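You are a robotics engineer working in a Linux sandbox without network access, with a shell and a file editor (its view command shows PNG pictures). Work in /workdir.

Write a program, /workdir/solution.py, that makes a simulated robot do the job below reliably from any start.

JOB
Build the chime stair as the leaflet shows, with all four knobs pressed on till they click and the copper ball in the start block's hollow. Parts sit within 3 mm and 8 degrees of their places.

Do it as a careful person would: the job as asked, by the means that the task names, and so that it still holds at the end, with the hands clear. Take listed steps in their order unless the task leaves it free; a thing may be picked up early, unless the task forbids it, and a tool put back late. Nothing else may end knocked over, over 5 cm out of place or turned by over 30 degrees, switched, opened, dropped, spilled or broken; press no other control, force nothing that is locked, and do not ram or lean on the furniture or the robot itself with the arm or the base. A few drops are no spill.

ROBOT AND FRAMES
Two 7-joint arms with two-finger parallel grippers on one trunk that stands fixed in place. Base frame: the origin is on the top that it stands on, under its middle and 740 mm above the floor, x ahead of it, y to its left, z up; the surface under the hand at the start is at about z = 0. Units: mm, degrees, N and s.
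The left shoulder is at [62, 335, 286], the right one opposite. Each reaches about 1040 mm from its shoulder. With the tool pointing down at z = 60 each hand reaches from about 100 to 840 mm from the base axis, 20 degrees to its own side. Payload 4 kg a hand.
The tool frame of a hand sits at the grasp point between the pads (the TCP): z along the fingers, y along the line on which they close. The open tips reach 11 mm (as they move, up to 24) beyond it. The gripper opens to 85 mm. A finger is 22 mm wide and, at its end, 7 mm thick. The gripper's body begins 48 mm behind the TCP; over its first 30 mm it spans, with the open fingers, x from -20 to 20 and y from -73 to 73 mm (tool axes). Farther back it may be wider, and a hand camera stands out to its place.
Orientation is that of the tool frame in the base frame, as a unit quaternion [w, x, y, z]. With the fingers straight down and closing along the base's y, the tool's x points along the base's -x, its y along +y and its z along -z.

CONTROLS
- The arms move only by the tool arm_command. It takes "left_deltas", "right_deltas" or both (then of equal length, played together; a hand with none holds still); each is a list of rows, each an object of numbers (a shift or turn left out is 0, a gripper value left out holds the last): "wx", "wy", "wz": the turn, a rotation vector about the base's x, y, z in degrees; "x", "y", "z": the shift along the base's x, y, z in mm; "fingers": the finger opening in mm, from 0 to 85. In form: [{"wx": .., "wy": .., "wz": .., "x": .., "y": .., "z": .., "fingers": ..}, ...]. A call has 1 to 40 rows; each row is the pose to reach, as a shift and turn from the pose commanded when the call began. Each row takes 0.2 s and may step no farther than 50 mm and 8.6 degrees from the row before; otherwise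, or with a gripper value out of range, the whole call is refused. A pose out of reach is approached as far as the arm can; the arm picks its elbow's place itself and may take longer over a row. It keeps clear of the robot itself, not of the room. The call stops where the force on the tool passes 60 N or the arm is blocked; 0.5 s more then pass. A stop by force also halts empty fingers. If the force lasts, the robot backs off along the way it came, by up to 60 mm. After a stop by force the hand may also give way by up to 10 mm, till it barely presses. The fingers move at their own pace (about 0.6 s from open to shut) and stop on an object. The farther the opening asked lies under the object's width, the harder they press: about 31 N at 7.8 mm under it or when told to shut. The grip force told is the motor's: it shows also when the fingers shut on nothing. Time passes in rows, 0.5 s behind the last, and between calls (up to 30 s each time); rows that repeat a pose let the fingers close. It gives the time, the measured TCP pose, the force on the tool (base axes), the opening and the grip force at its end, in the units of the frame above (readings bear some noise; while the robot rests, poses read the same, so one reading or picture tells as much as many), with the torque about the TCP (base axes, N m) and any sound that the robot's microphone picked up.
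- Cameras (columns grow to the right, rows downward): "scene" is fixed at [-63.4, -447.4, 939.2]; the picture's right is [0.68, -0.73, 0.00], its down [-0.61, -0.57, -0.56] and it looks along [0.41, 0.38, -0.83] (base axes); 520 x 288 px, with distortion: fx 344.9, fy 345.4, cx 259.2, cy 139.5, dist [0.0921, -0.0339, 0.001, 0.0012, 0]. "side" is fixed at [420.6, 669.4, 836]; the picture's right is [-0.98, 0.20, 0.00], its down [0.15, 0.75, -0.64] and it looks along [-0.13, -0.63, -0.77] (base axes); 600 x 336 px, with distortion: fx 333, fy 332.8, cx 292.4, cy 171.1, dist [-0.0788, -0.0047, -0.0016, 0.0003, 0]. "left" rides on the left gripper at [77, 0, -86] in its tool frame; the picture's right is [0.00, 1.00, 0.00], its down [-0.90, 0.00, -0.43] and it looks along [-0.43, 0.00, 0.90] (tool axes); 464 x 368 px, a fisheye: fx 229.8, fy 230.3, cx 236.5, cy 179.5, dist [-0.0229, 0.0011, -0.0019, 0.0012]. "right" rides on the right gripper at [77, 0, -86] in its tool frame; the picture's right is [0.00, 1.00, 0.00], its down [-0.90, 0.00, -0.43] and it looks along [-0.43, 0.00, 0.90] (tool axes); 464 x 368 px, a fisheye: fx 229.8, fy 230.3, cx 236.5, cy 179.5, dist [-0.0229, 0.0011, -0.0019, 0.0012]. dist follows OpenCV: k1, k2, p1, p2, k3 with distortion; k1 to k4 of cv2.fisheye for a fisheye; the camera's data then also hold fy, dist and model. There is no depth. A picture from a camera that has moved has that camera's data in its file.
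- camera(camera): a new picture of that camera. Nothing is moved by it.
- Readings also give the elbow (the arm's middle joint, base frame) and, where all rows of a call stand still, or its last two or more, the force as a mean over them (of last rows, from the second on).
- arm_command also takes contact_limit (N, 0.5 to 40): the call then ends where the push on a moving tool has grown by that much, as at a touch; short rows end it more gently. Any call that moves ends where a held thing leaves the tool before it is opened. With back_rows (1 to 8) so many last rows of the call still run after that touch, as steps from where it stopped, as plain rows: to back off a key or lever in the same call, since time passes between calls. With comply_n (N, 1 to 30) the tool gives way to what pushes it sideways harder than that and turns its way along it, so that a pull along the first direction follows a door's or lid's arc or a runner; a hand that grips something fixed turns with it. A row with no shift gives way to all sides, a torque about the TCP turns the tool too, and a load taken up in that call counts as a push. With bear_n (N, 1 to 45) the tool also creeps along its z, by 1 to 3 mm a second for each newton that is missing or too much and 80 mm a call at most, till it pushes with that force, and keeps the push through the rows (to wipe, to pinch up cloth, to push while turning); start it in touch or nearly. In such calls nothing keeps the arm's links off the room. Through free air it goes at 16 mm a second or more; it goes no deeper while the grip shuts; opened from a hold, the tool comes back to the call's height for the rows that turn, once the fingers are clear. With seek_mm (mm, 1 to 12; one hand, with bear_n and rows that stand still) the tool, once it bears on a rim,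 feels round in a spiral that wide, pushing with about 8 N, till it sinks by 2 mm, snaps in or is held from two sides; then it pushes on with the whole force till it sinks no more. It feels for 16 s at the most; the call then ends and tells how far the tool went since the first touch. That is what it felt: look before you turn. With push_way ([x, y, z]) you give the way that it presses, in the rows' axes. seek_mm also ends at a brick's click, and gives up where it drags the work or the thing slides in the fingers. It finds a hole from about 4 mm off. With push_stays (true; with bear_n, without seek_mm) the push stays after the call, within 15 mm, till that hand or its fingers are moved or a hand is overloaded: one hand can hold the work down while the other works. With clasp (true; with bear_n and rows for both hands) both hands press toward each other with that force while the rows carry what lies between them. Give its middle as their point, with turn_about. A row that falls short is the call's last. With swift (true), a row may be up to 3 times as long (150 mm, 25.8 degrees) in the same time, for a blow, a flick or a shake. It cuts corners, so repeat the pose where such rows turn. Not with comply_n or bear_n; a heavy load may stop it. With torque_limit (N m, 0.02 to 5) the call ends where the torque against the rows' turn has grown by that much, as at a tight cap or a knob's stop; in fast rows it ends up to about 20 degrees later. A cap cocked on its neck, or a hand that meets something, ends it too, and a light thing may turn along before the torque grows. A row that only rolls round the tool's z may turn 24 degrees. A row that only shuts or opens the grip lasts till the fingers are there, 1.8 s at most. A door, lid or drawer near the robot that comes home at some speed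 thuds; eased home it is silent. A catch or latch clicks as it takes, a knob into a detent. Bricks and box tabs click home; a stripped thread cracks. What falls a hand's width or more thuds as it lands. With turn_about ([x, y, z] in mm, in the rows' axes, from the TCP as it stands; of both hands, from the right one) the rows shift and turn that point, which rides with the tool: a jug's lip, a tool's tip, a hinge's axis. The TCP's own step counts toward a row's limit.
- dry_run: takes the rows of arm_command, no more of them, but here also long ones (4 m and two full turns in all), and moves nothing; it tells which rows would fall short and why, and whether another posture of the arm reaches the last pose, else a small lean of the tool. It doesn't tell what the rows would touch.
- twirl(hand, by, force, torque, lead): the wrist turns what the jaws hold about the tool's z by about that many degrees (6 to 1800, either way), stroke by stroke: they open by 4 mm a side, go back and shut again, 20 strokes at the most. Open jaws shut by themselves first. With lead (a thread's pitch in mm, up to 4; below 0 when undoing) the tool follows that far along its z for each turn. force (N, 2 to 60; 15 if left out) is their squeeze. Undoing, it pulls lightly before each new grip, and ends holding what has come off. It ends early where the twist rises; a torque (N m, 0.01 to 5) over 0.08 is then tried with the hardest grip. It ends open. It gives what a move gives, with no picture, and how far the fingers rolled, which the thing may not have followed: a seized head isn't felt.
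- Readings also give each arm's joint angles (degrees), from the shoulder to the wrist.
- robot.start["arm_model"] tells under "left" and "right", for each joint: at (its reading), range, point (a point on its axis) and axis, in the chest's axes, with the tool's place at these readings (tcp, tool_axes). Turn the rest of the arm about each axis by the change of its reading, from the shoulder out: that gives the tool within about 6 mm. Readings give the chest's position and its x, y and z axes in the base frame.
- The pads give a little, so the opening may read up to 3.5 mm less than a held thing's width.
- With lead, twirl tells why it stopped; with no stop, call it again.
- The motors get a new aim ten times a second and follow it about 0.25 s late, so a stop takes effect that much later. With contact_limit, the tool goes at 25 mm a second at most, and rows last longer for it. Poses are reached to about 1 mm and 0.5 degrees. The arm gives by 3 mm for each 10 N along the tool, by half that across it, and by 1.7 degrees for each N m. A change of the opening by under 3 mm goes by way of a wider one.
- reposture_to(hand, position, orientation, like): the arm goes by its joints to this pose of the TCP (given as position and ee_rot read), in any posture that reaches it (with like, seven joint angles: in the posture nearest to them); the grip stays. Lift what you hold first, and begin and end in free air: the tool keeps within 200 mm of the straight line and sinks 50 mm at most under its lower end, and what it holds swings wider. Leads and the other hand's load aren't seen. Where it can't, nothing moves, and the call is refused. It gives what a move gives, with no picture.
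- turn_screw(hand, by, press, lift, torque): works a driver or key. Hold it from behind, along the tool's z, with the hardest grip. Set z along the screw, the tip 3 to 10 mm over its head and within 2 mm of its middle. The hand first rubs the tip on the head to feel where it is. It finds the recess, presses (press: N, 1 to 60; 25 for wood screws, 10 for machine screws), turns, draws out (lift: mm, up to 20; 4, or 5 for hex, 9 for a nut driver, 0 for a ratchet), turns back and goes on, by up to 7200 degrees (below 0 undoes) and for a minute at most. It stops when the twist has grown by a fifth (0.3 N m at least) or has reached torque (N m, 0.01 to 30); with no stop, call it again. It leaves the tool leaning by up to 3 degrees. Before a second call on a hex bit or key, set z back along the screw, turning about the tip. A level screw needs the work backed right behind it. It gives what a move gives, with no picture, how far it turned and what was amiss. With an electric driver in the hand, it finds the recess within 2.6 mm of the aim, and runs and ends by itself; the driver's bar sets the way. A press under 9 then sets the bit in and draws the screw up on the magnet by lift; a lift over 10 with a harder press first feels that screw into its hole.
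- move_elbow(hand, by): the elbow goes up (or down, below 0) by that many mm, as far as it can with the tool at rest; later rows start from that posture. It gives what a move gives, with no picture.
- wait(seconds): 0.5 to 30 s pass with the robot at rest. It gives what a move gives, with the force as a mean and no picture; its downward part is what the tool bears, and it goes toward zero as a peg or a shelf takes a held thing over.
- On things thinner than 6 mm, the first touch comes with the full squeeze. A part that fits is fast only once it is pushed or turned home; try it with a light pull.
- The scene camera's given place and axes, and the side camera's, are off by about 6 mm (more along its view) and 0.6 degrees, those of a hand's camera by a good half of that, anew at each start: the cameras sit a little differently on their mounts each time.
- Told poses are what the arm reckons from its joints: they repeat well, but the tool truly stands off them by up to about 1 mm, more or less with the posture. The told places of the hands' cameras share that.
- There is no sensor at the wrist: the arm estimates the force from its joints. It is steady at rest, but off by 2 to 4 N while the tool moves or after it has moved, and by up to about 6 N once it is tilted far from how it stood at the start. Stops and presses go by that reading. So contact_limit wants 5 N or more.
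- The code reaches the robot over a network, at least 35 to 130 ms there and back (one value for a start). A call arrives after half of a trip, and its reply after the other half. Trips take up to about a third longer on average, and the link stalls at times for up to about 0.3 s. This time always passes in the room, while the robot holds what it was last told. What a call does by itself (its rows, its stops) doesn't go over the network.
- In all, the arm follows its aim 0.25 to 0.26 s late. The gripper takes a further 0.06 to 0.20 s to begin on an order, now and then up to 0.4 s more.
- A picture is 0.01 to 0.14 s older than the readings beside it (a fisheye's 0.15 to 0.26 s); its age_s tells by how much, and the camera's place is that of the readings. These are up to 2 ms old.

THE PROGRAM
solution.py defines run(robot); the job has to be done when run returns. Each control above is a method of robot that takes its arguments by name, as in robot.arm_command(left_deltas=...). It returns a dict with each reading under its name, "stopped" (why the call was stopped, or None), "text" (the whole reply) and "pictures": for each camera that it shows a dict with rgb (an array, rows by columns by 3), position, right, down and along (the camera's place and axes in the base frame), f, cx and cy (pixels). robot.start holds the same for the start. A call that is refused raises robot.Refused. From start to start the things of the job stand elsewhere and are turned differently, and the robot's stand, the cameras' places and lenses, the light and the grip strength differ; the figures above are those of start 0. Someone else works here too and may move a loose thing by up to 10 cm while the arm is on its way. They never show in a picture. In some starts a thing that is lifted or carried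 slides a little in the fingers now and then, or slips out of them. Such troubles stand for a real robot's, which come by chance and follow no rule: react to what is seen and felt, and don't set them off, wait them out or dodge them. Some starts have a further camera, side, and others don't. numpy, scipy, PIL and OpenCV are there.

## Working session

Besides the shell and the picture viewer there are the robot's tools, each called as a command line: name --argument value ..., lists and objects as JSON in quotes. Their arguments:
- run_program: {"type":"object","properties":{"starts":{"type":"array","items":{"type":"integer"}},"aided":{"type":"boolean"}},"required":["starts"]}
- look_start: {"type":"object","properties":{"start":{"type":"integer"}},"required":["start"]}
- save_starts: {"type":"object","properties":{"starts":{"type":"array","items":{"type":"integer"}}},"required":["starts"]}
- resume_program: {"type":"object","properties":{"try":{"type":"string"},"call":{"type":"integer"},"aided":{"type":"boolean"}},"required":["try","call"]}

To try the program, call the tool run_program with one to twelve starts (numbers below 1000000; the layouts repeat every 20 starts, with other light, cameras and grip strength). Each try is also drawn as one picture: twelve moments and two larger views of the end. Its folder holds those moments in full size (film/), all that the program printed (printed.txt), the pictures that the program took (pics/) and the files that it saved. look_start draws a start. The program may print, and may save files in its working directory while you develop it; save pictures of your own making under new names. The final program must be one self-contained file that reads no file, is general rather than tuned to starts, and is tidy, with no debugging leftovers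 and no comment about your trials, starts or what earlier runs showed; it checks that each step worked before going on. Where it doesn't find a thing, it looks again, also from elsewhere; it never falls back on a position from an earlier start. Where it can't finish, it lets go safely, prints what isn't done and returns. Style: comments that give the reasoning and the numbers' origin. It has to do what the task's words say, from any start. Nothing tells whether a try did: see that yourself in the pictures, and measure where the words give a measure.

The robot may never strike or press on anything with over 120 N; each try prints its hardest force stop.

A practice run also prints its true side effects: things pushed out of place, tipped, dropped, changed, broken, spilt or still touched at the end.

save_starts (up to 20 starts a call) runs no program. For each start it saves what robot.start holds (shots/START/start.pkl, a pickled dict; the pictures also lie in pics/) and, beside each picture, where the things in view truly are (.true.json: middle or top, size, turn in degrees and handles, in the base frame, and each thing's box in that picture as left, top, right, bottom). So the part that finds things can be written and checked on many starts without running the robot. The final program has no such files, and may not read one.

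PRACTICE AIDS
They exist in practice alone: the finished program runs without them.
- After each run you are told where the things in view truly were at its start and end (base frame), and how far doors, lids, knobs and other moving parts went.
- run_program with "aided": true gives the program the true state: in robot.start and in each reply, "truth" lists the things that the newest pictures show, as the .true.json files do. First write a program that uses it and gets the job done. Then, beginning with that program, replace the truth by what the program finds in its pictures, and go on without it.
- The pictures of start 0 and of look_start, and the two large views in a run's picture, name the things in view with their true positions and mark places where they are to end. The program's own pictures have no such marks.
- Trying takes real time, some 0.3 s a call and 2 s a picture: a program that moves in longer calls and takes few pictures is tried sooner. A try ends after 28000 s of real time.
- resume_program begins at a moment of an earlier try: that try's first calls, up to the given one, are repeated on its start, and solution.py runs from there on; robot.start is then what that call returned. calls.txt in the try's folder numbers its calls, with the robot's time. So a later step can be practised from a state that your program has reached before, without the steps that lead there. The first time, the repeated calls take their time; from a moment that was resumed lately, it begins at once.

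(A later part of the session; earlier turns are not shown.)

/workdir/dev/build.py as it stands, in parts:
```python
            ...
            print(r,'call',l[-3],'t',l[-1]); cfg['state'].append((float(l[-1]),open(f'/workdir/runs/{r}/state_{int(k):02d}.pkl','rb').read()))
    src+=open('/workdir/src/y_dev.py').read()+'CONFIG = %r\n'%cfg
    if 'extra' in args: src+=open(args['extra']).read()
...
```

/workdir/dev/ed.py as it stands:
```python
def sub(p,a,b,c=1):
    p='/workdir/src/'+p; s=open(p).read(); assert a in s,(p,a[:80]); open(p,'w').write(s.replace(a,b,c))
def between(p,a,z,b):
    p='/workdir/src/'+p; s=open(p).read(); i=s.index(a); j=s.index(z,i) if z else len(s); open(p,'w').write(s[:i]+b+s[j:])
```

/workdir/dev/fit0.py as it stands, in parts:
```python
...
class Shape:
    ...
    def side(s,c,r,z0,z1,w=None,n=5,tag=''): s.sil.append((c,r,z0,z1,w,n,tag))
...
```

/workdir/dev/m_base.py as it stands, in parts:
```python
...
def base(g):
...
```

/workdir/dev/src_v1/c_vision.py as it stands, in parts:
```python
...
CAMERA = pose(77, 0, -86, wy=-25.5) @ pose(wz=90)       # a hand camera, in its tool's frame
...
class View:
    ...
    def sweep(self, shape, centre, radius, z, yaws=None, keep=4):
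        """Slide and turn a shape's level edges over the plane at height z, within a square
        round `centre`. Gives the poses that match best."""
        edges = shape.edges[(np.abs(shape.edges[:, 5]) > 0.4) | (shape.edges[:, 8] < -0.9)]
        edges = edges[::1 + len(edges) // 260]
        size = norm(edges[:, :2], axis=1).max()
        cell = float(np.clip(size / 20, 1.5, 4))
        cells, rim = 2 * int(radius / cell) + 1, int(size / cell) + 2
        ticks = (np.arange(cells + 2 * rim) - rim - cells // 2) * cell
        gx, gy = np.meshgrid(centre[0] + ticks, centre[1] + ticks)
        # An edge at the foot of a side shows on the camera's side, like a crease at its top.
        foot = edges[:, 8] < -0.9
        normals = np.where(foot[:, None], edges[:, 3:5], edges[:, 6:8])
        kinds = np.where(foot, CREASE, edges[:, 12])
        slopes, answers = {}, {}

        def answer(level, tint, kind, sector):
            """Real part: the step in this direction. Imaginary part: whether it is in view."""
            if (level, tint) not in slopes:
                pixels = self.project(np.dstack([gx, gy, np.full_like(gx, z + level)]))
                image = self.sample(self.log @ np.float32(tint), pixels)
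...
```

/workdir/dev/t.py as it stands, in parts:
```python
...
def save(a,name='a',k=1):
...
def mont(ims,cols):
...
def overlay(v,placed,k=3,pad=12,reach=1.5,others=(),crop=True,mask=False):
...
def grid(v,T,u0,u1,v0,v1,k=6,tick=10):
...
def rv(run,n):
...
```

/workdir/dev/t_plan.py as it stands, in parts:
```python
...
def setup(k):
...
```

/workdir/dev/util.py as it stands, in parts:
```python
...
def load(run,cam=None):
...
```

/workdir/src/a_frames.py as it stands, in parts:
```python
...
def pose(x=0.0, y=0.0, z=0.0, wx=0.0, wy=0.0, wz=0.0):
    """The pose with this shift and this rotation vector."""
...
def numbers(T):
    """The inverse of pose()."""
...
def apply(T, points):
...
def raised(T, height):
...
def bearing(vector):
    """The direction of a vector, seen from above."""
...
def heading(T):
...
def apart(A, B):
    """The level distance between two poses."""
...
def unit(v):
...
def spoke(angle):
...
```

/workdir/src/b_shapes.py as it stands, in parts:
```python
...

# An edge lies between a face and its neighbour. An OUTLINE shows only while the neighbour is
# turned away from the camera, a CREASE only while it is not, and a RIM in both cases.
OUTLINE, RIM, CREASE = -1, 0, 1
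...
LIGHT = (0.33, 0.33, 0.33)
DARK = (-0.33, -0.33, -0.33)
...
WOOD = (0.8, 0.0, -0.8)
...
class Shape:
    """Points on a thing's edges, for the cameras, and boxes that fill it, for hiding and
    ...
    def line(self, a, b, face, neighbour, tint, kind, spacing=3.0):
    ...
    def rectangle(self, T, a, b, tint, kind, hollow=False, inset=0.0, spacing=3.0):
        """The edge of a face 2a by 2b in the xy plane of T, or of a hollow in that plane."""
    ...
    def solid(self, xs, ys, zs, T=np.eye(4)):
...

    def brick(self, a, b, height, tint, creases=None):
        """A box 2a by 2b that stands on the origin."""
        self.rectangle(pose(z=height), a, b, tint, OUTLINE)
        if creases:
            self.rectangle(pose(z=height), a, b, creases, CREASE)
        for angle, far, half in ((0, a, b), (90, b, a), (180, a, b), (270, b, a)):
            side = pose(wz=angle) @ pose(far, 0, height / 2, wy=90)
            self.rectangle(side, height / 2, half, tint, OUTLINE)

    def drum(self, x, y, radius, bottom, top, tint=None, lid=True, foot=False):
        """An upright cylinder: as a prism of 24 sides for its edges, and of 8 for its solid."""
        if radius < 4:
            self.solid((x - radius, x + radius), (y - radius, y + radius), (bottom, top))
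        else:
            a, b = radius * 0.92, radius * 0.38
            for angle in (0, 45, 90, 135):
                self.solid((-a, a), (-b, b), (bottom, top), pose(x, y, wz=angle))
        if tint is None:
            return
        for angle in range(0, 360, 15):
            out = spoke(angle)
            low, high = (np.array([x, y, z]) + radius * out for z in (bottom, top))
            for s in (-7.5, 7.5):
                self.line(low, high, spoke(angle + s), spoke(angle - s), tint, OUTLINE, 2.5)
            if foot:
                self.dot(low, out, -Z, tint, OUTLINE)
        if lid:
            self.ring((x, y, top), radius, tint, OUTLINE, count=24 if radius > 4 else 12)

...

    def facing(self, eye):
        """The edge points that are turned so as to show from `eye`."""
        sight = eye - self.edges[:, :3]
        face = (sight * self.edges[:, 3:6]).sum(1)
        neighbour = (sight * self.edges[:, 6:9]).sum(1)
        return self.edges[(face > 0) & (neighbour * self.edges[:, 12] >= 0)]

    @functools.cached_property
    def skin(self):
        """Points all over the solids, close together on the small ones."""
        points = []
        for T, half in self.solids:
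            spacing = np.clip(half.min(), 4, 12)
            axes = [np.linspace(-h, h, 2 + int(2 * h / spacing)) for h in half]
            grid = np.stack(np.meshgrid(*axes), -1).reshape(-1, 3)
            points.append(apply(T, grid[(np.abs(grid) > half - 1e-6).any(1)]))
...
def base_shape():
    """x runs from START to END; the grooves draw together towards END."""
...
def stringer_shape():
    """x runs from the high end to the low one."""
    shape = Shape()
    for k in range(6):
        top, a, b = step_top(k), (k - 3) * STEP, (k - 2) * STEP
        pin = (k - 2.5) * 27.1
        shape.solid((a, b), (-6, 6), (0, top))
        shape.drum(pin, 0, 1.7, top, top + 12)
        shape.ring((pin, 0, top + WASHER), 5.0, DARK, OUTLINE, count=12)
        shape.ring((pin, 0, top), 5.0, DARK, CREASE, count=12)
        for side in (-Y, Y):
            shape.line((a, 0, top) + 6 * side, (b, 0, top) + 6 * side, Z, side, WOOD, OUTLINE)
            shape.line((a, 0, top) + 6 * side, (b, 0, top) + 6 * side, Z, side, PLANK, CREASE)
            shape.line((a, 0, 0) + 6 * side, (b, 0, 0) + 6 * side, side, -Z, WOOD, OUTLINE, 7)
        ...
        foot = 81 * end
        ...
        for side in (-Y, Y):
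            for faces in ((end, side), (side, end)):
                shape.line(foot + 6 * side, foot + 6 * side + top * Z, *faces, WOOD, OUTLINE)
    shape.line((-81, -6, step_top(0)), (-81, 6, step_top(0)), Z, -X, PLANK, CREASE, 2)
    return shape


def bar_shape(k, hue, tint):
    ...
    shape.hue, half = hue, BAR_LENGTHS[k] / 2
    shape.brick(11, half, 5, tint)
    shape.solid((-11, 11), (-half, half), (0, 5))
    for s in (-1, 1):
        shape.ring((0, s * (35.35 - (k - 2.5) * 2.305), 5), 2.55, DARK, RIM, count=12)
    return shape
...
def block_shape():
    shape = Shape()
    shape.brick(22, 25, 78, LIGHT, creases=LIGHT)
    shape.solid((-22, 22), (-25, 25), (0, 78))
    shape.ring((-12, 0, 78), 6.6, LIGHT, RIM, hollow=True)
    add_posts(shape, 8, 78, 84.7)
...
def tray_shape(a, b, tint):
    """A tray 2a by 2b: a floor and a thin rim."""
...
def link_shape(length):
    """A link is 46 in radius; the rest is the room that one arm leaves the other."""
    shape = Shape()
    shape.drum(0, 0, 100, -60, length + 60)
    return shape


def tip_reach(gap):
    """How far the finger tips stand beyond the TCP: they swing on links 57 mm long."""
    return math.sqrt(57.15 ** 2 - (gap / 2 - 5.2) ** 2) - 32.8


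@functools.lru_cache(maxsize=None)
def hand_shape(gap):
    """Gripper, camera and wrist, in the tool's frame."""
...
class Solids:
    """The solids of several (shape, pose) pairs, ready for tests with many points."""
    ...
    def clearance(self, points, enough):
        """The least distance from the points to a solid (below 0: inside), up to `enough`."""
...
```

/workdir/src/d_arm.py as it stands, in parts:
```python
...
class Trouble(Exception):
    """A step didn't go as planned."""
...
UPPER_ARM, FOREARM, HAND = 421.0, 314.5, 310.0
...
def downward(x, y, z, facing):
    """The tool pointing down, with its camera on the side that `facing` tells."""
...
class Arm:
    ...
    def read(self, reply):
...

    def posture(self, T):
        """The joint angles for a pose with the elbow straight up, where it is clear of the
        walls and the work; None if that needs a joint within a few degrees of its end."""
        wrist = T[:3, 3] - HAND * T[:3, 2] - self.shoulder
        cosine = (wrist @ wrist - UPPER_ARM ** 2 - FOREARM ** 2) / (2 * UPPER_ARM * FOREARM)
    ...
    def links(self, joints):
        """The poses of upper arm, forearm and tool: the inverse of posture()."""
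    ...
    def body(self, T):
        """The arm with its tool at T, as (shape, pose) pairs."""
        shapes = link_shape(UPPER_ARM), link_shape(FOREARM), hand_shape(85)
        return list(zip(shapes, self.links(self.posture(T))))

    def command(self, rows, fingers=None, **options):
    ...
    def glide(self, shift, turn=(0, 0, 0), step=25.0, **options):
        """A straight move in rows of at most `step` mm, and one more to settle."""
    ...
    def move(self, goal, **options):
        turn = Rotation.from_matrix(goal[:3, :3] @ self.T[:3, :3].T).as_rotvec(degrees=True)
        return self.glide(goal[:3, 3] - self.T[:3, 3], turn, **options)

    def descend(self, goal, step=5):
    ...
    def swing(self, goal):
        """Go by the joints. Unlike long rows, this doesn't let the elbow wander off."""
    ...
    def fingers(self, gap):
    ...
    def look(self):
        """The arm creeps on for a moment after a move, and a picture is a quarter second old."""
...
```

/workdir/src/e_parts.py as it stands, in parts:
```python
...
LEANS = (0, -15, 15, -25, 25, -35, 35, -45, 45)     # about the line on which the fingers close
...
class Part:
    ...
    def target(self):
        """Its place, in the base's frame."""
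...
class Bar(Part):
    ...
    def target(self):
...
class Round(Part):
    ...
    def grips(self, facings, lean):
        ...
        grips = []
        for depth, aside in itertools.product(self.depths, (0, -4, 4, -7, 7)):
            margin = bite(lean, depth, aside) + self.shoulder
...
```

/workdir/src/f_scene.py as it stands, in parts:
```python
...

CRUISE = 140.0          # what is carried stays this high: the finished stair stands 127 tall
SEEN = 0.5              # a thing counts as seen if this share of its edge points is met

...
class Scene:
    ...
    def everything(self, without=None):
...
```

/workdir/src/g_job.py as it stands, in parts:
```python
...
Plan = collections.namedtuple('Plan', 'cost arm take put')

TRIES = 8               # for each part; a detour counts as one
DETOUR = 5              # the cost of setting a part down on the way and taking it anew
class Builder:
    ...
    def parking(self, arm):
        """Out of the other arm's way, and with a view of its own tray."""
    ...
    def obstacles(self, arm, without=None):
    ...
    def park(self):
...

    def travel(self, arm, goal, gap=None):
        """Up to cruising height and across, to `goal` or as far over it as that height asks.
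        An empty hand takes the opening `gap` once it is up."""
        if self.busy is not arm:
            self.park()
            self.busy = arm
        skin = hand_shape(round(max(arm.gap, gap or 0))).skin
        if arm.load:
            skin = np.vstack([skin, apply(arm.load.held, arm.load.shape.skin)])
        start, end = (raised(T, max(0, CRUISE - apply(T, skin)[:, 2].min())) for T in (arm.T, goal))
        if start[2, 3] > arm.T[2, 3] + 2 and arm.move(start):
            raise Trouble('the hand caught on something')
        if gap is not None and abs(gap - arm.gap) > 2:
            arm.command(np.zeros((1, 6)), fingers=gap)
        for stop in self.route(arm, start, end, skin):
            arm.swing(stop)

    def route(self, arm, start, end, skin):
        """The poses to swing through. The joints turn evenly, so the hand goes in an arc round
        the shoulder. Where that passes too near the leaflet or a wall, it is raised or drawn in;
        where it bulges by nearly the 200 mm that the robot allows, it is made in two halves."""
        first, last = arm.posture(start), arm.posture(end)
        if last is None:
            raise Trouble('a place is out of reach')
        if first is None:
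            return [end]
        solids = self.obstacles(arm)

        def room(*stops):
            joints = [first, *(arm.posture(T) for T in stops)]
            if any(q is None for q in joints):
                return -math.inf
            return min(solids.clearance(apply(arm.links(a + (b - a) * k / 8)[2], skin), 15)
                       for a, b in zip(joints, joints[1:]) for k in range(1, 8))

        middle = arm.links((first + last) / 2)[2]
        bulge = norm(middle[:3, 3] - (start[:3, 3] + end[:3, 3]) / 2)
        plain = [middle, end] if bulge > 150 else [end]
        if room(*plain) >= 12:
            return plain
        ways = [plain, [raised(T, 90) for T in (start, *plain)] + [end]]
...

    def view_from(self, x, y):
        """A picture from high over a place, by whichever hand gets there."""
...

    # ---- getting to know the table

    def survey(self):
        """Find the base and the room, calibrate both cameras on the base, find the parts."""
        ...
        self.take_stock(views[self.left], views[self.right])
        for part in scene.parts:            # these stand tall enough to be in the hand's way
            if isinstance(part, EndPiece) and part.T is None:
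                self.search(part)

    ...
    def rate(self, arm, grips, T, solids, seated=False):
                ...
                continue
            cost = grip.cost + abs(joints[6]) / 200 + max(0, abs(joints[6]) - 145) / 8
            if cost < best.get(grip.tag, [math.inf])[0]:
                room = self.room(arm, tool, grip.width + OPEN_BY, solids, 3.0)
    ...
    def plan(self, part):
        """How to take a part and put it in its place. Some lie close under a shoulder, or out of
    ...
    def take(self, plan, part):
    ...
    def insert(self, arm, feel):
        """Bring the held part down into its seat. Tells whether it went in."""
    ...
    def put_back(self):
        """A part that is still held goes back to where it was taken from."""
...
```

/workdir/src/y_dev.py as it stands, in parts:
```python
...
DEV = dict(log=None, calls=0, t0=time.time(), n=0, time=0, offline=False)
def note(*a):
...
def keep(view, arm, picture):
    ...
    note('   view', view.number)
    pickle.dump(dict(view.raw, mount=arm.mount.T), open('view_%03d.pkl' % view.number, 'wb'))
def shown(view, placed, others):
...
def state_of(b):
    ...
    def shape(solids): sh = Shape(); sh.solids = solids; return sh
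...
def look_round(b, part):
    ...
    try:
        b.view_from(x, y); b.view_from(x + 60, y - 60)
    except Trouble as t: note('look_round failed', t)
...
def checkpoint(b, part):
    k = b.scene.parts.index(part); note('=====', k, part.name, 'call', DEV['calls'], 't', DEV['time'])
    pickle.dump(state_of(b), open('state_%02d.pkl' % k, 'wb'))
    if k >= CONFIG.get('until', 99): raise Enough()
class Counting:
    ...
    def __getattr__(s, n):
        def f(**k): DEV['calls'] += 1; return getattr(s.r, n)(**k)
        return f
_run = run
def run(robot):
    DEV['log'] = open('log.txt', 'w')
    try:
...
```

```bash
cd /workdir; python3 - <<'E'
import sys; sys.path.insert(0,'dev')
from t import *
d=pickle.load(open('runs/011_start24/state_10.pkl','rb'))
print([numbers(T) for _,T in d['trays']],[s[0][1] for s,T in d['trays']],numbers(d['base']))
v=rv('011_start24',67)
a=grid(v,pose(z=10.5),200,400,-300,-200,k=5)
tr=tray_shape(148.5,143,DARK)
b=overlay(v,[(tr,d['trays'][1][1]),(base_shape(),d['base'])],k=2,crop=False)
save(mont([a,b[:500]],1))
for r in range(20,32):
    import glob
    d=pickle.load(open(glob.glob(f'runs/011_start{r}/state_00.pkl')[0],'rb'))
    F=[p['T'] for p in d['parts'][11:13] if p['T'] is not None]
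    mid=pose(*(F[0][:2,3]+F[1][:2,3])/2,wz=heading(F[0]))
    print(r,[ (numbers(inv(mid)@T)[[0,1,5]]) for _,T in d['trays'][1:]])
E
```

```text
[array([341.58, 229.25,   0.  ,   0.  ,   0.  , -82.85]), array([ 363.04, -409.06,    0.  ,    0.  ,    0.  ,  179.66])] [array([143., 143.,   2.]), array([148.5, 143. ,   2. ])] [ 320.65 -105.35    0.     -0.     -0.    -90.24]
20 [array([  0.3 , -88.54,  89.8 ])]
21 [array([ -0.41, -88.94,  89.71])]
22 [array([  0.35, -88.79,  89.91])]
23 [array([  0.48, -88.85,  89.68])]
24 [array([ -1.42, -89.84, -89.95])]
25 [array([  0.2 , -88.68,  89.94])]
26 [array([ -0.8 , -88.63, -90.04])]
27 [array([  0.71, -89.17,  89.91])]
28 [array([  0.15, -88.55,  89.92])]
29 [array([  0.19, -88.85,  89.9 ])]
30 [array([ -0.7 , -88.51,  89.78])]
31 [array([ -0.14, -88.74,  89.64])]
```

View /workdir/pics/a.png

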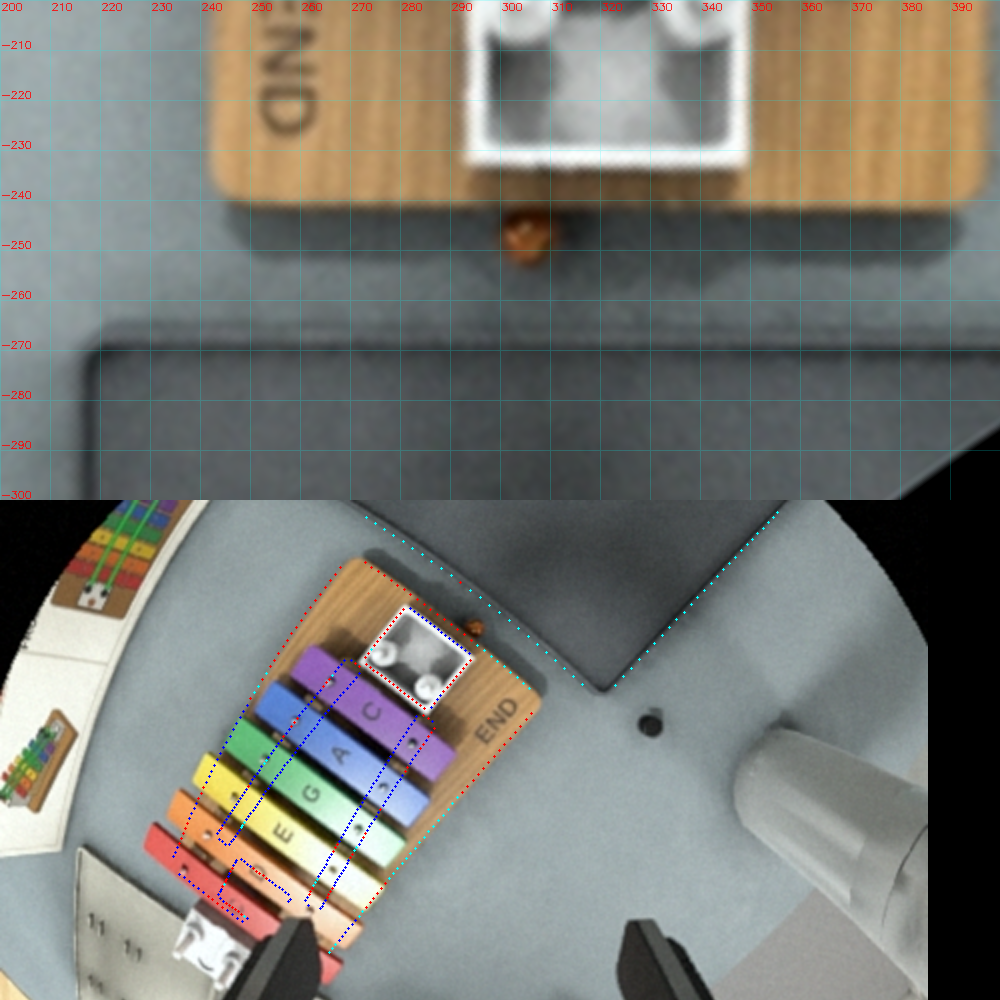

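```bash
cd /workdir; cp -r src dev/src_v2; cat > /tmp/e1.py <<'E'
exec(open('/workdir/dev/ed.py').read())
sub('b_shapes.py','''# An edge lies between a face and its neighbour. An OUTLINE shows only while the neighbour is
# turned away from the camera, a CREASE only while it is not, and a RIM in both cases.''',
'''# An edge lies between a face and its neighbour. An OUTLINE shows while just one of the two is
# turned to the camera, a CREASE while both are, and a RIM whenever the face is.''')
between('b_shapes.py','    def brick(self','    def drum(self','''    def brick(self, a, b, height, tint, creases=None):
        """A box 2a by 2b that stands on the origin."""
        self.rectangle(pose(z=height), a, b, tint, OUTLINE)
        self.rectangle(pose(wx=180), a, b, tint, OUTLINE)
        if creases:
            self.rectangle(pose(z=height), a, b, creases, CREASE)
        for u, v in itertools.product((-X, X), (-Y, Y)):
            self.line(a * u + b * v, a * u + b * v + height * Z, u, v, tint, OUTLINE)
        self.solid((-a, a), (-b, b), (0, height))

''')
sub('b_shapes.py','''            for s in (-7.5, 7.5):
                self.line(low, high, spoke(angle + s), spoke(angle - s), tint, OUTLINE, 2.5)
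''','''            self.line(low, high, spoke(angle + 7.5), spoke(angle - 7.5), tint, OUTLINE, 2.5)
''')
between('b_shapes.py','    def facing(self, eye):\n        """The edge points that','    @functools.cached_property','''    def turned_to(self, sight):
        """The edges, each outline with that face first which is turned more towards `sight`."""
        edges = self.edges.copy()
        swap = (edges[:, 12] == OUTLINE) & ((sight * (edges[:, 6:9] - edges[:, 3:6])).sum(1) > 0)
        edges[swap, 3:9] = np.roll(edges[swap, 3:9], 3, axis=1)
        return edges

    def facing(self, eye):
        """The edge points that show from `eye`, if nothing is in the way."""
        sight = eye - self.edges[:, :3]
        edges = self.turned_to(sight)
        face, neighbour = ((sight * edges[:, k:k + 3]).sum(1) for k in (3, 6))
        return edges[(face > 0) & (neighbour * edges[:, 12] >= 0)]

''')
sub('b_shapes.py','''            for faces in ((end, side), (side, end)):
                shape.line(foot + 6 * side, foot + 6 * side + top * Z, *faces, WOOD, OUTLINE)
''','''            shape.line(foot + 6 * side, foot + 6 * side + top * Z, end, side, WOOD, OUTLINE)
''')
sub('b_shapes.py','''    shape.brick(11, half, 5, tint)
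    shape.solid((-11, 11), (-half, half), (0, 5))
''','''    shape.brick(11, half, 5, tint)
''')
sub('b_shapes.py','''    shape.brick(22, 25, 78, LIGHT, creases=LIGHT)
    shape.solid((-22, 22), (-25, 25), (0, 78))
''','''    shape.brick(22, 25, 78, LIGHT, creases=LIGHT)
    shape.solid((-22, 22), (-25, 25), (0, 78))
''')
sub('b_shapes.py','''        self.solid((-a, a), (-b, b), (0, height))

    def drum''','''
    def drum''')
sub('b_shapes.py','''    shape.brick(11, half, 5, tint)
''','''    shape.brick(11, half, 5, tint)
    shape.solid((-11, 11), (-half, half), (0, 5))
''')
sub('b_shapes.py','''        """A box 2a by 2b that stands on the origin."""''','''        """The edges of a box 2a by 2b that stands on the origin."""''')
sub('c_vision.py','''        edges = shape.edges[(np.abs(shape.edges[:, 5]) > 0.4) | (shape.edges[:, 8] < -0.9)]
''','''        edges = shape.turned_to(Z)
        edges = edges[(edges[:, 5] > 0.05) & (edges[:, 8] < 0.3) | (edges[:, 8] < -0.95)]
''')
sub('c_vision.py','foot = edges[:, 8] < -0.9\n','foot = edges[:, 8] < -0.95\n')
open('/workdir/src/b_shapes.py','a').write('''
class Relief:
    """A map of how high the things stand, each grown by `margin` to all sides."""

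    CELL, FIRST = 4.0, np.array([-400.0, -1100.0])

    def __init__(self, placed, margin):
        self.heights = np.zeros((350, 550), np.float32)
        solids = Solids(placed)
        for centre, axes, half in zip(solids.centre, solids.axes, solids.half + self.CELL / 2):
            extent = np.abs(axes) @ half
            (i0, i1), (j0, j1) = self.cells(np.array([centre - extent, centre + extent]))
            cells = np.dstack(np.mgrid[i0:i1 + 1, j0:j1 + 1]) * self.CELL + self.FIRST
            start = cells @ axes[:2] - centre @ axes        # upright lines through the cells
            a, b = ((s * half - start) / (axes[2] + 1e-9) for s in (-1, 1))
            enter, leave = np.minimum(a, b).max(2), np.maximum(a, b).min(2)
            patch = self.heights[i0:i1 + 1, j0:j1 + 1]
            patch[:] = np.maximum(patch, (leave - self.CELL / 2) * (enter < leave))
        size = 2 * round(margin / self.CELL) + 1
        self.heights = cv2.dilate(self.heights, cv2.getStructuringElement(cv2.MORPH_ELLIPSE, (size, size)))

    def cells(self, points):
        cells = np.round((points[:, :2] - self.FIRST) / self.CELL).astype(int)
        return tuple(np.clip(cells, 0, np.array(self.heights.shape) - 1).T)

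    def under(self, points):
        return self.heights[self.cells(points)]


''')
E
python3 /tmp/e1.py; tail -c 900 src/b_shapes.py | head -5; grep -n "^$" src/b_shapes.py | tail -3; sed -n '/def hide/,/class Relief/p' src/b_shapes.py
```

```text
nt]))
            cells = np.dstack(np.mgrid[i0:i1 + 1, j0:j1 + 1]) * self.CELL + self.FIRST
            start = cells @ axes[:2] - centre @ axes        # upright lines through the cells
            a, b = ((s * half - start) / (axes[2] + 1e-9) for s in (-1, 1))
            enter, leave = np.minimum(a, b).max(2), np.maximum(a, b).min(2)
407:
410:
411:
    def hide(self, points, eye, margin):
        """Which points are hidden from `eye` by a solid that is grown by `margin`."""
        ends = np.vstack([points, eye])
        centre, axes, half = self.near(ends.min(0) - 2, ends.max(0) + 2)
        start = (points - centre) @ axes
        way = (eye - centre) @ axes - start + 1e-9
        a, b = (-half - margin - start) / way, (half + margin - start) / way
        enter, leave = np.minimum(a, b).max(2), np.maximum(a, b).min(2)
        return ((enter < leave) & (leave > 0) & (enter < 1)).any(0)



class Relief:
```

```bash
cd /workdir; cat > /tmp/e2.py <<'E'
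exec(open('/workdir/dev/ed.py').read())
between('b_shapes.py','\nclass Relief:','    def cells(self','''class Relief:
    """A map of how high the things stand, each grown by `margin` to all sides. It leaves out
    those that are too tall to pass over."""

    CELL, FIRST = 4.0, np.array([-400.0, -1100.0])

    def __init__(self, placed, margin):
        self.heights = np.zeros((350, 550), np.float32)
        solids = Solids(placed)
        for centre, axes, half in zip(solids.centre, solids.axes, solids.half + self.CELL / 2):
            extent = np.abs(axes) @ half
            if self.CELL < centre[2] + extent[2] < 300:
                (i0, i1), (j0, j1) = self.cells(np.array([centre - extent, centre + extent]))
                cells = np.dstack(np.mgrid[i0:i1 + 1, j0:j1 + 1]) * self.CELL + self.FIRST
                start = cells @ axes[:2] - centre @ axes        # upright lines through the cells
                a, b = ((s * half - start) / (axes[2] + 1e-9) for s in (-1, 1))
                enter, leave = np.minimum(a, b).max(2), np.maximum(a, b).min(2)
                patch = self.heights[i0:i1 + 1, j0:j1 + 1]
                patch[:] = np.maximum(patch, (leave - self.CELL / 2) * (enter < leave))
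        disc = cv2.getStructuringElement(cv2.MORPH_ELLIPSE, [2 * round(margin / self.CELL) + 1] * 2)
        self.heights = cv2.dilate(self.heights, disc)

''')
sub('b_shapes.py','''    shape.drum(0, 0, 100, -60, length + 60)
    return shape
''','''    shape.drum(0, 0, 100, -60, length + 60)
    return shape


def idle_hand_shape():
    """All that a hand and its camera take up, and 35 to spare."""
    shape = Shape()
    shape.drum(0, 0, 135, -365, 25)
    return shape
''')
between('d_arm.py','    def posture(self','        wrist = T[','''    def posture(self, T):
        """The joint angles for a pose with the elbow straight up, where it is clear of the
        walls and the work; None if that needs a joint within a few degrees of its end."""
''')
sub('d_arm.py','''        shapes = link_shape(UPPER_ARM), link_shape(FOREARM), hand_shape(85)
''','''        shapes = link_shape(UPPER_ARM), link_shape(FOREARM), idle_hand_shape()
''')
sub('d_arm.py','''        return self.glide(goal[:3, 3] - self.T[:3, 3], turn, **options)
''','''        stopped = self.glide(goal[:3, 3] - self.T[:3, 3], turn, **options)
        if not stopped and norm(goal[:3, 3] - self.T[:3, 3]) > 6:
            raise Trouble('the arm fell short')
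        return stopped
''')
sub('f_scene.py','''CRUISE = 140.0          # what is carried stays this high: the finished stair stands 127 tall
''','')
sub('g_job.py','''TRIES = 8 ''','''CRUISE = 140.0          # an empty hand stays this high: the finished stair stands 127 tall
HEADROOM = 20.0         # under what is carried; it may slide down in the fingers by half of that
TRIES = 8 ''')
between('g_job.py','    def travel(self','    def view_from','''    def travel(self, arm, goal, gap=None):
        """Up and across, to `goal` or as far over it as the things there ask. An empty hand
        takes the opening `gap` once it is up."""
        if self.busy is not arm:
            self.park()
            self.busy = arm
        skin = hand_shape(round(max(arm.gap, gap or 0))).skin
        if arm.load:
            skin = np.vstack([skin, apply(arm.load.held, arm.load.shape.skin)])
        start, *stops, end = self.route(arm, goal, skin)
        if start[2, 3] > arm.T[2, 3] + 2 and arm.move(start):
            raise Trouble('the hand caught on something')
        if gap is not None and abs(gap - arm.gap) > 2:
            arm.command(np.zeros((1, 6)), fingers=gap)
        for stop in stops:
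            arm.swing(stop)
        if end[2, 3] < arm.T[2, 3] - 10 and arm.move(end):
            raise Trouble('the hand caught on something')

    def route(self, arm, goal, skin):
        """Poses from over the hand to over `goal`; it swings through all but the first and the
        last. The joints turn evenly, so the hand goes in an arc round the shoulder, or in two by
        way of a point beside it. A load may slip: it goes in short stretches, each no higher
        than it must be, and round the stair rather than over it."""
        relief, solids = Relief(self.scene.everything(), 16), self.obstacles(arm)
        least, stride = (HEADROOM, 70) if arm.load else (CRUISE, 400)

        def rise(T):
            points = apply(T, skin)
            return (np.maximum(relief.under(points) + HEADROOM, least) - points[:, 2]).max()

        def track(joints, count):
            return [arm.links(q)[2] for a, b in zip(joints, joints[1:])
                    for q in np.linspace(a, b, count, endpoint=False)] + [arm.links(joints[-1])[2]]

        start, end = (raised(T, max(0, rise(T))) for T in (arm.T, goal))
        first, last = arm.posture(start), arm.posture(end)
        if last is None:
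            raise Trouble('a place is out of reach')
        if first is None:
            start, end = (raised(T, max(0, CRUISE - apply(T, skin)[:, 2].min())) for T in (start, end))
            return [start, end, end]
        middle, ways = arm.links((first + last) / 2)[2], []
        outward = pose(wz=bearing(middle[:3, 3] - arm.shoulder))
        for shift in itertools.product(range(-240, 241, 80), (-160, 0, 160), [0]):
            via = arm.posture(pose(*apply(outward, shift)) @ middle)
            if via is None or abs(via[6] - (first[6] + last[6]) / 2) > 90:
                continue
            poses = [start, *track([first, via, last], 12)[1:-1], end]
            places = np.array([T[:3, 3] for T in poses])
            needs = places[:, 2] + [0, *map(rise, poses[1:-1]), 0]
            needs[[0, -1]] = [T[2, 3] + rise(T) for T in (start, end)]
            count = norm(np.diff(places[:, :2], axis=0), axis=1).sum() / stride
            count = 2 * math.ceil(count / 2) if any(shift) else math.ceil(count + 0.01)
            marks = np.linspace(0, 24, min(count, 12) + 1).round().astype(int)
            heights = [needs[a:b + 1].max() for a, b in zip([0, *marks], [*marks[1:], 24])]
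            heights = np.maximum(heights, [start[2, 3], *[0] * (len(marks) - 2), end[2, 3]])
            stops = [raised(poses[k], z - places[k, 2]) for k, z in zip(marks, heights)]
            # Each mm of the way costs more the farther the load would fall, and on what.
            places[:, 2] = np.interp(range(25), marks, heights)
            places = np.vstack([start[:3, 3], places, end[:3, 3]])
            risk = places[1:, 2] + 100 * (relief.under(places[1:]) > 20) * bool(arm.load)
            ways.append((norm(np.diff(places, axis=0), axis=1) @ risk + 2000 * len(stops), stops))

        best = (math.inf, None)
        for cost, stops in sorted(ways, key=lambda way: way[0]):
            joints = [arm.posture(T) for T in stops]
            if cost < best[0] and all(q is not None for q in joints):
                room = min(solids.clearance(apply(T, skin), 12)
                           for T in track(joints, 2 + 16 // len(stops))[1:-1])
                best = min(best, (cost + 1e5 * (12 - room), stops), key=lambda way: way[0])
        if best[1] is None:
            raise Trouble('no way there was found')
        note('route', round(best[0]), [T[:3, 3].round().astype(int).tolist() for T in best[1]])  #DBG
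        return best[1] + [end]

''')
sub('g_job.py','''            cost = grip.cost + abs(joints[6]) / 200 + max(0, abs(joints[6]) - 145) / 8
''','''            # A wrist near the end of its turn and a stretched arm leave little play.
            cost = (grip.cost + abs(joints[6]) / 200 + max(0, abs(joints[6]) - 145) / 8
                    + max(0, 55 - joints[3]) / 15)
''')
sub('e_parts.py','(0, -4, 4, -7, 7)','(0, -4, 4, -5.5, 5.5, -7, 7)')
E
python3 /tmp/e2.py; cat > dev/t_route.py <<'E'
exec(open('/workdir/dev/t_plan.py').read().split("if __name__")[0])
for k in [int(a) for a in sys.argv[1:]]:
    b=setup(k); t0=time.time()
    for p in b.scene.parts:
        if p.T is not None:
            pl,T=b.plan(p); arm=pl.arm; t=time.time()
            arm.T=b.parking(arm); arm.load=None; sk=hand_shape(round(pl.take.width+13)).skin
            r0=b.route(arm,raised(p.T@pl.take.T,p.rise+40),sk)
            arm.T=raised(p.T@pl.take.T,16); arm.load=p; p.held=inv(pl.take.T); T0=p.T; p.T=None
            goal=(raised(b.scene.base@p.target(),p.lead+20)@pl.put.T) if T is None else T@pl.take.T
            sk=np.vstack([hand_shape(round(pl.take.width)).skin,apply(p.held,p.shape.skin)])
            r=b.route(arm,goal,sk); arm.load=None
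            print(k,p.name,arm.side[0],'%.1fs'%(time.time()-t),'E',[int(apply(T,sk)[:,2].min()) for T in r0],'L',' '.join('%d,%d,%d'%(*T[:2,3],apply(T,sk)[:,2].min()) for T in r))
            p.T=T0
        p.takes=[(None,None,p.T)]; p.seat=p.target(); p.T=None
E
python3 dev/t_route.py 0 9
```

```text
0 stringer l 0.2s E [217, 121, 121] L 410,311,38 385,262,42 354,220,42 317,186,42 321,127,42 311,65,42 287,3,42 287,3,42
0 stringer l 0.2s E [217, 121, 121] L 464,310,30 463,244,30 451,178,32 433,127,42 401,65,42 360,9,42 360,9,42
0 purple bar l 0.2s E [226, 140, 138] L 293,323,38 285,254,38 260,189,42 218,133,42 163,89,41 203,37,96 246,-7,96 290,-44,90 335,-73,88 335,-73,73
0 blue bar r 0.2s E [235, 138, 138, 138] L 287,224,38 312,171,64 329,116,112 336,69,112 337,10,112 328,-47,104 328,-47,81
0 green bar l 0.2s E [224, 140, 138] L 293,373,33 305,329,38 308,282,38 304,234,41 336,158,111 346,71,112 330,-20,112 330,-20,89
0 yellow bar l 0.2s E [235, 138, 138] L 287,174,64 310,120,111 323,63,111 323,6,111 323,6,103
0 orange bar l 0.2s E [215, 140, 138] L 296,423,33 306,374,33 308,323,38 299,272,38 330,202,64 341,120,111 327,33,112 327,33,111
0 red bar l 0.2s E [221, 140, 138] L 292,273,33 316,228,33 330,175,66 332,119,105 323,60,105 323,60,105
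0 start block l 0.2s E [185, 83, 83, 83] L 484,-80,41 449,-40,99 409,3,112 364,49,112 315,98,112 315,98,107
0 end box l 0.3s E [230, 129, 129, 128] L 187,-172,42 213,-124,75 231,-74,75 281,-97,75 334,-112,75 334,-112,72
0 ball r 0.3s E [234, 138, 138] L 389,-242,78 378,-198,78 361,-156,84 338,-116,86 348,-41,107 340,35,141 314,110,141 314,110,141
0 fence r 0.3s E [209, 113, 113] L 427,-296,50 401,-249,53 369,-209,53 333,-176,58 337,-117,67 329,-56,87 307,5,87 307,5,87
0 fence r 0.3s E [209, 113, 113] L 481,-296,71 503,-234,71 514,-166,71 513,-94,85 459,-49,85 400,-15,87 339,7,87 339,7,87
0 knob r 0.3s E [230, 141, 137] L 138,-412,20 167,-393,30 196,-370,30 224,-344,30 251,-315,30 315,-274,67 373,-216,67 420,-144,67 452,-61,46 452,-61,20
0 knob l 0.3s E [234, 137, 137, 137] L 465,58,107 401,67,147 332,92,147 332,92,147
9 stringer l 0.3s E [217, 121, 121] L 421,416,38 390,350,38 348,298,41 298,260,41 293,215,42 280,169,42 257,125,42 257,125,41
9 stringer l 0.3s E [217, 121, 121] L 475,416,30 478,308,30 454,205,42 405,112,46 334,35,46 305,38,45 276,44,46 248,52,42 221,62,42 221,62,41
9 purple bar l 0.2s E [226, 140, 138] L 303,428,38 313,364,38 308,302,38 288,245,76 256,196,88 215,157,88 167,130,87 167,130,74
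9 blue bar l 0.2s E [225, 140, 138] L 303,328,38 294,266,38 271,209,96 236,159,96 190,117,90 190,117,81
9 green bar l 0.3s E [224, 140, 138] L 302,478,37 305,402,38 287,337,38 254,287,38 260,228,88 247,165,95 214,103,95 214,103,89
9 yellow bar r 0.2s E [235, 138, 138, 138] L 299,278,33 284,226,111 264,164,111 239,94,110 239,94,103
9 orange bar l 0.2s E [235, 138, 138] L 298,528,33 346,433,37 358,330,38 335,231,110 281,147,111 279,130,112 275,113,112 269,97,112 263,80,112 263,80,111
9 red bar l 0.2s E [221, 140, 138] L 303,378,33 328,323,32 341,259,43 339,203,104 321,132,111 284,63,111 284,63,105
9 start block r 0.3s E [185, 83, 83] L 283,-233,24 313,-182,24 333,-125,30 340,-76,42 336,-13,107 319,48,107 319,48,107
9 end box r 0.5s E [230, 128, 128, 128] L 468,-17,46 404,11,141 339,28,141 276,33,141 237,79,141 190,119,106 136,154,91 136,154,72
9 ball l 0.2s E [234, 139, 139, 138] L 183,-77,69 240,-47,113 290,-7,141 330,42,141 330,42,141
9 fence r 0.3s E [209, 113, 113] L 427,-196,51 395,-153,51 358,-116,51 318,-85,57 309,-19,115 285,46,115 247,108,115 247,108,87
9 fence r 0.3s E [209, 113, 113] L 481,-196,48 429,-166,51 376,-147,51 322,-137,36 269,-138,30 275,-84,81 271,-29,97 256,26,97 231,80,97 231,80,87
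9 knob r 0.2s E [234, 137, 137] L 385,-198,25 392,-143,95 389,-86,95 378,-40,122 355,14,141 320,65,142 320,65,142
9 knob r 0.2s E [234, 137, 137, 137] L 480,149,20 424,125,110 365,87,147 304,38,147 304,38,147
9 knob r 0.3s E [229, 138, 137] L 256,-414,30 277,-359,30 281,-269,30 265,-210,30 213,-131,30 163,-91,30 172,-44,88 177,23,90 175,66,94 166,127,94 156,163,90 156,163,85
```

```bash
cd /workdir; cat > /tmp/e3.py <<'E'
exec(open('/workdir/dev/ed.py').read())
between('g_job.py','    def view_from','    # ---- getting to know','''    def view_from(self, x, y, unlike=(), height=210):
        """A picture from high over a place, by whichever hand gets there, and from at least
        110 mm away from where the views `unlike` were taken."""
        arms = self.arms if y > self.scene.base[1, 3] + 100 else self.arms[::-1]
        for arm in arms:
            solids = self.obstacles(arm)
            out = unit(np.array([x, y, 0]) - arm.shoulder * [1, 1, 0])
            inward = out * np.sign(400 - apart(pose(x, y), pose(*arm.shoulder)))
            for back, turn, aside in itertools.product((0, 60, 120), (-90, 90, -140, 140, 0), (0, -130, 130)):
                T = pose(*back * inward) @ downward(x, y, height, bearing(out) - turn * arm.sign) @ pose(y=aside)
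                if (all(apart(T @ CAMERA, view.T) > 110 for view in unlike)
                        and self.room(arm, T, 85, solids, 25) >= 25):
                    self.travel(arm, T, 85)
                    return [arm.look()]
        return []

''')
sub('g_job.py','''        for part in scene.parts:            # these stand tall enough to be in the hand's way
            if isinstance(part, EndPiece) and part.T is None:
''','''        for part in scene.parts:            # all but the round ones may be in the hand's way
            if not isinstance(part, Round) and part.T is None:
''')
sub('y_dev.py','''        def f(**k): DEV['calls'] += 1; return getattr(s.r, n)(**k)
''','''        def f(**k):
            DEV['calls'] += 1; r = getattr(s.r, n)(**k)
            if n == 'camera' and 'truth' in r: DEV['truth'] = r['truth']
            return r
''')
sub('y_dev.py',"dict(view.raw, mount=arm.mount.T)","dict(view.raw, mount=arm.mount.T, truth=DEV.get('truth'))")
sub('y_dev.py','b.view_from(x, y); b.view_from(x + 60, y - 60)','b.view_from(x, y, b.view_from(x, y))')
E
python3 /tmp/e3.py; cat > dev/x_drop.py <<'E'
def drop_test(b):
    s = b.scene; b.survey(); rng = np.random.default_rng(int(abs(s.base[0, 3]) * 1000) % 99991)
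    pickle.dump(state_of(b), open('state_00.pkl', 'wb'))
    for k in [13, int(rng.integers(2, 8)), 14, int(rng.choice([8, 9])), int(rng.choice([0, 11])), 15, 10]:
        part = s.parts[k]; note('=====', k, part.name, 'call', DEV['calls'], 't', DEV['time'])
        try:
            if part.T is None: continue
            takes = b.ways(part, part.T, LEANS)
            if not takes: continue
            (arm, _), (cost, grip) = min(takes.items(), key=lambda t: t[1][0])
            stops = b.stops(part)[-150:]; T0 = part.T
            b.take(Plan(cost, arm, grip, grip), part)
            solids = b.obstacles(arm); goal = None
            for _ in range(300):
                S = stops[rng.integers(len(stops))]
                tilt = 0 if k == 10 else rng.uniform(50, 85)
                a = rng.choice([0, 90, 180, 270]) + rng.normal(0, 8)
                if isinstance(part, (Stringer, Fence)): a = rng.choice([0, 180]) + rng.normal(0, 8)
                if isinstance(part, Bar): a = rng.choice([90, 270]) + rng.normal(0, 8)
                T = S @ pose(0, 0, 0, *tilt * spoke(a)) @ grip.T
                sk = np.vstack([hand_shape(85).skin, apply(part.held, part.shape.skin)])
                T = raised(T, rng.uniform(22, 70) - apply(T, sk)[:, 2].min())
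                if b.room(arm, T, 85, solids, 15) >= 15: goal = T; break
            if goal is None: b.put_back(); continue
            b.travel(arm, goal); at = arm.T @ part.held; note('DROP', k, numbers(at))
            arm.load = None; arm.fingers(min(85, grip.width + 30)); arm.move(raised(arm.T, 100))
            x, y = at[:2, 3]
            v = b.view_from(x, y); b.view_from(x, y, v)
            if isinstance(part, (Knob, Bar)): b.view_from(x, y, height=150)
            sh = Shape(); r = 20 if isinstance(part, Round) else 50; sh.solid((-r, r), (-r, r), (0, 15 if isinstance(part, (Round, Bar, Stringer, Fence)) else 50)); s.fixtures.append((sh, pose(x, y)))
            pickle.dump(state_of(b), open('state_%02d.pkl' % (k + 20), 'wb'))
        except Trouble as t:
            note('TROUBLE', part.name, t)
            try:
                if part.strayed and part.T is None: b.look_round(part)
                b.put_back()
            except Trouble as t: note('TROUBLE', t)
Builder.build = drop_test
E
python3 dev/build.py extra=dev/x_drop.py
```

```text
1861 lines
```

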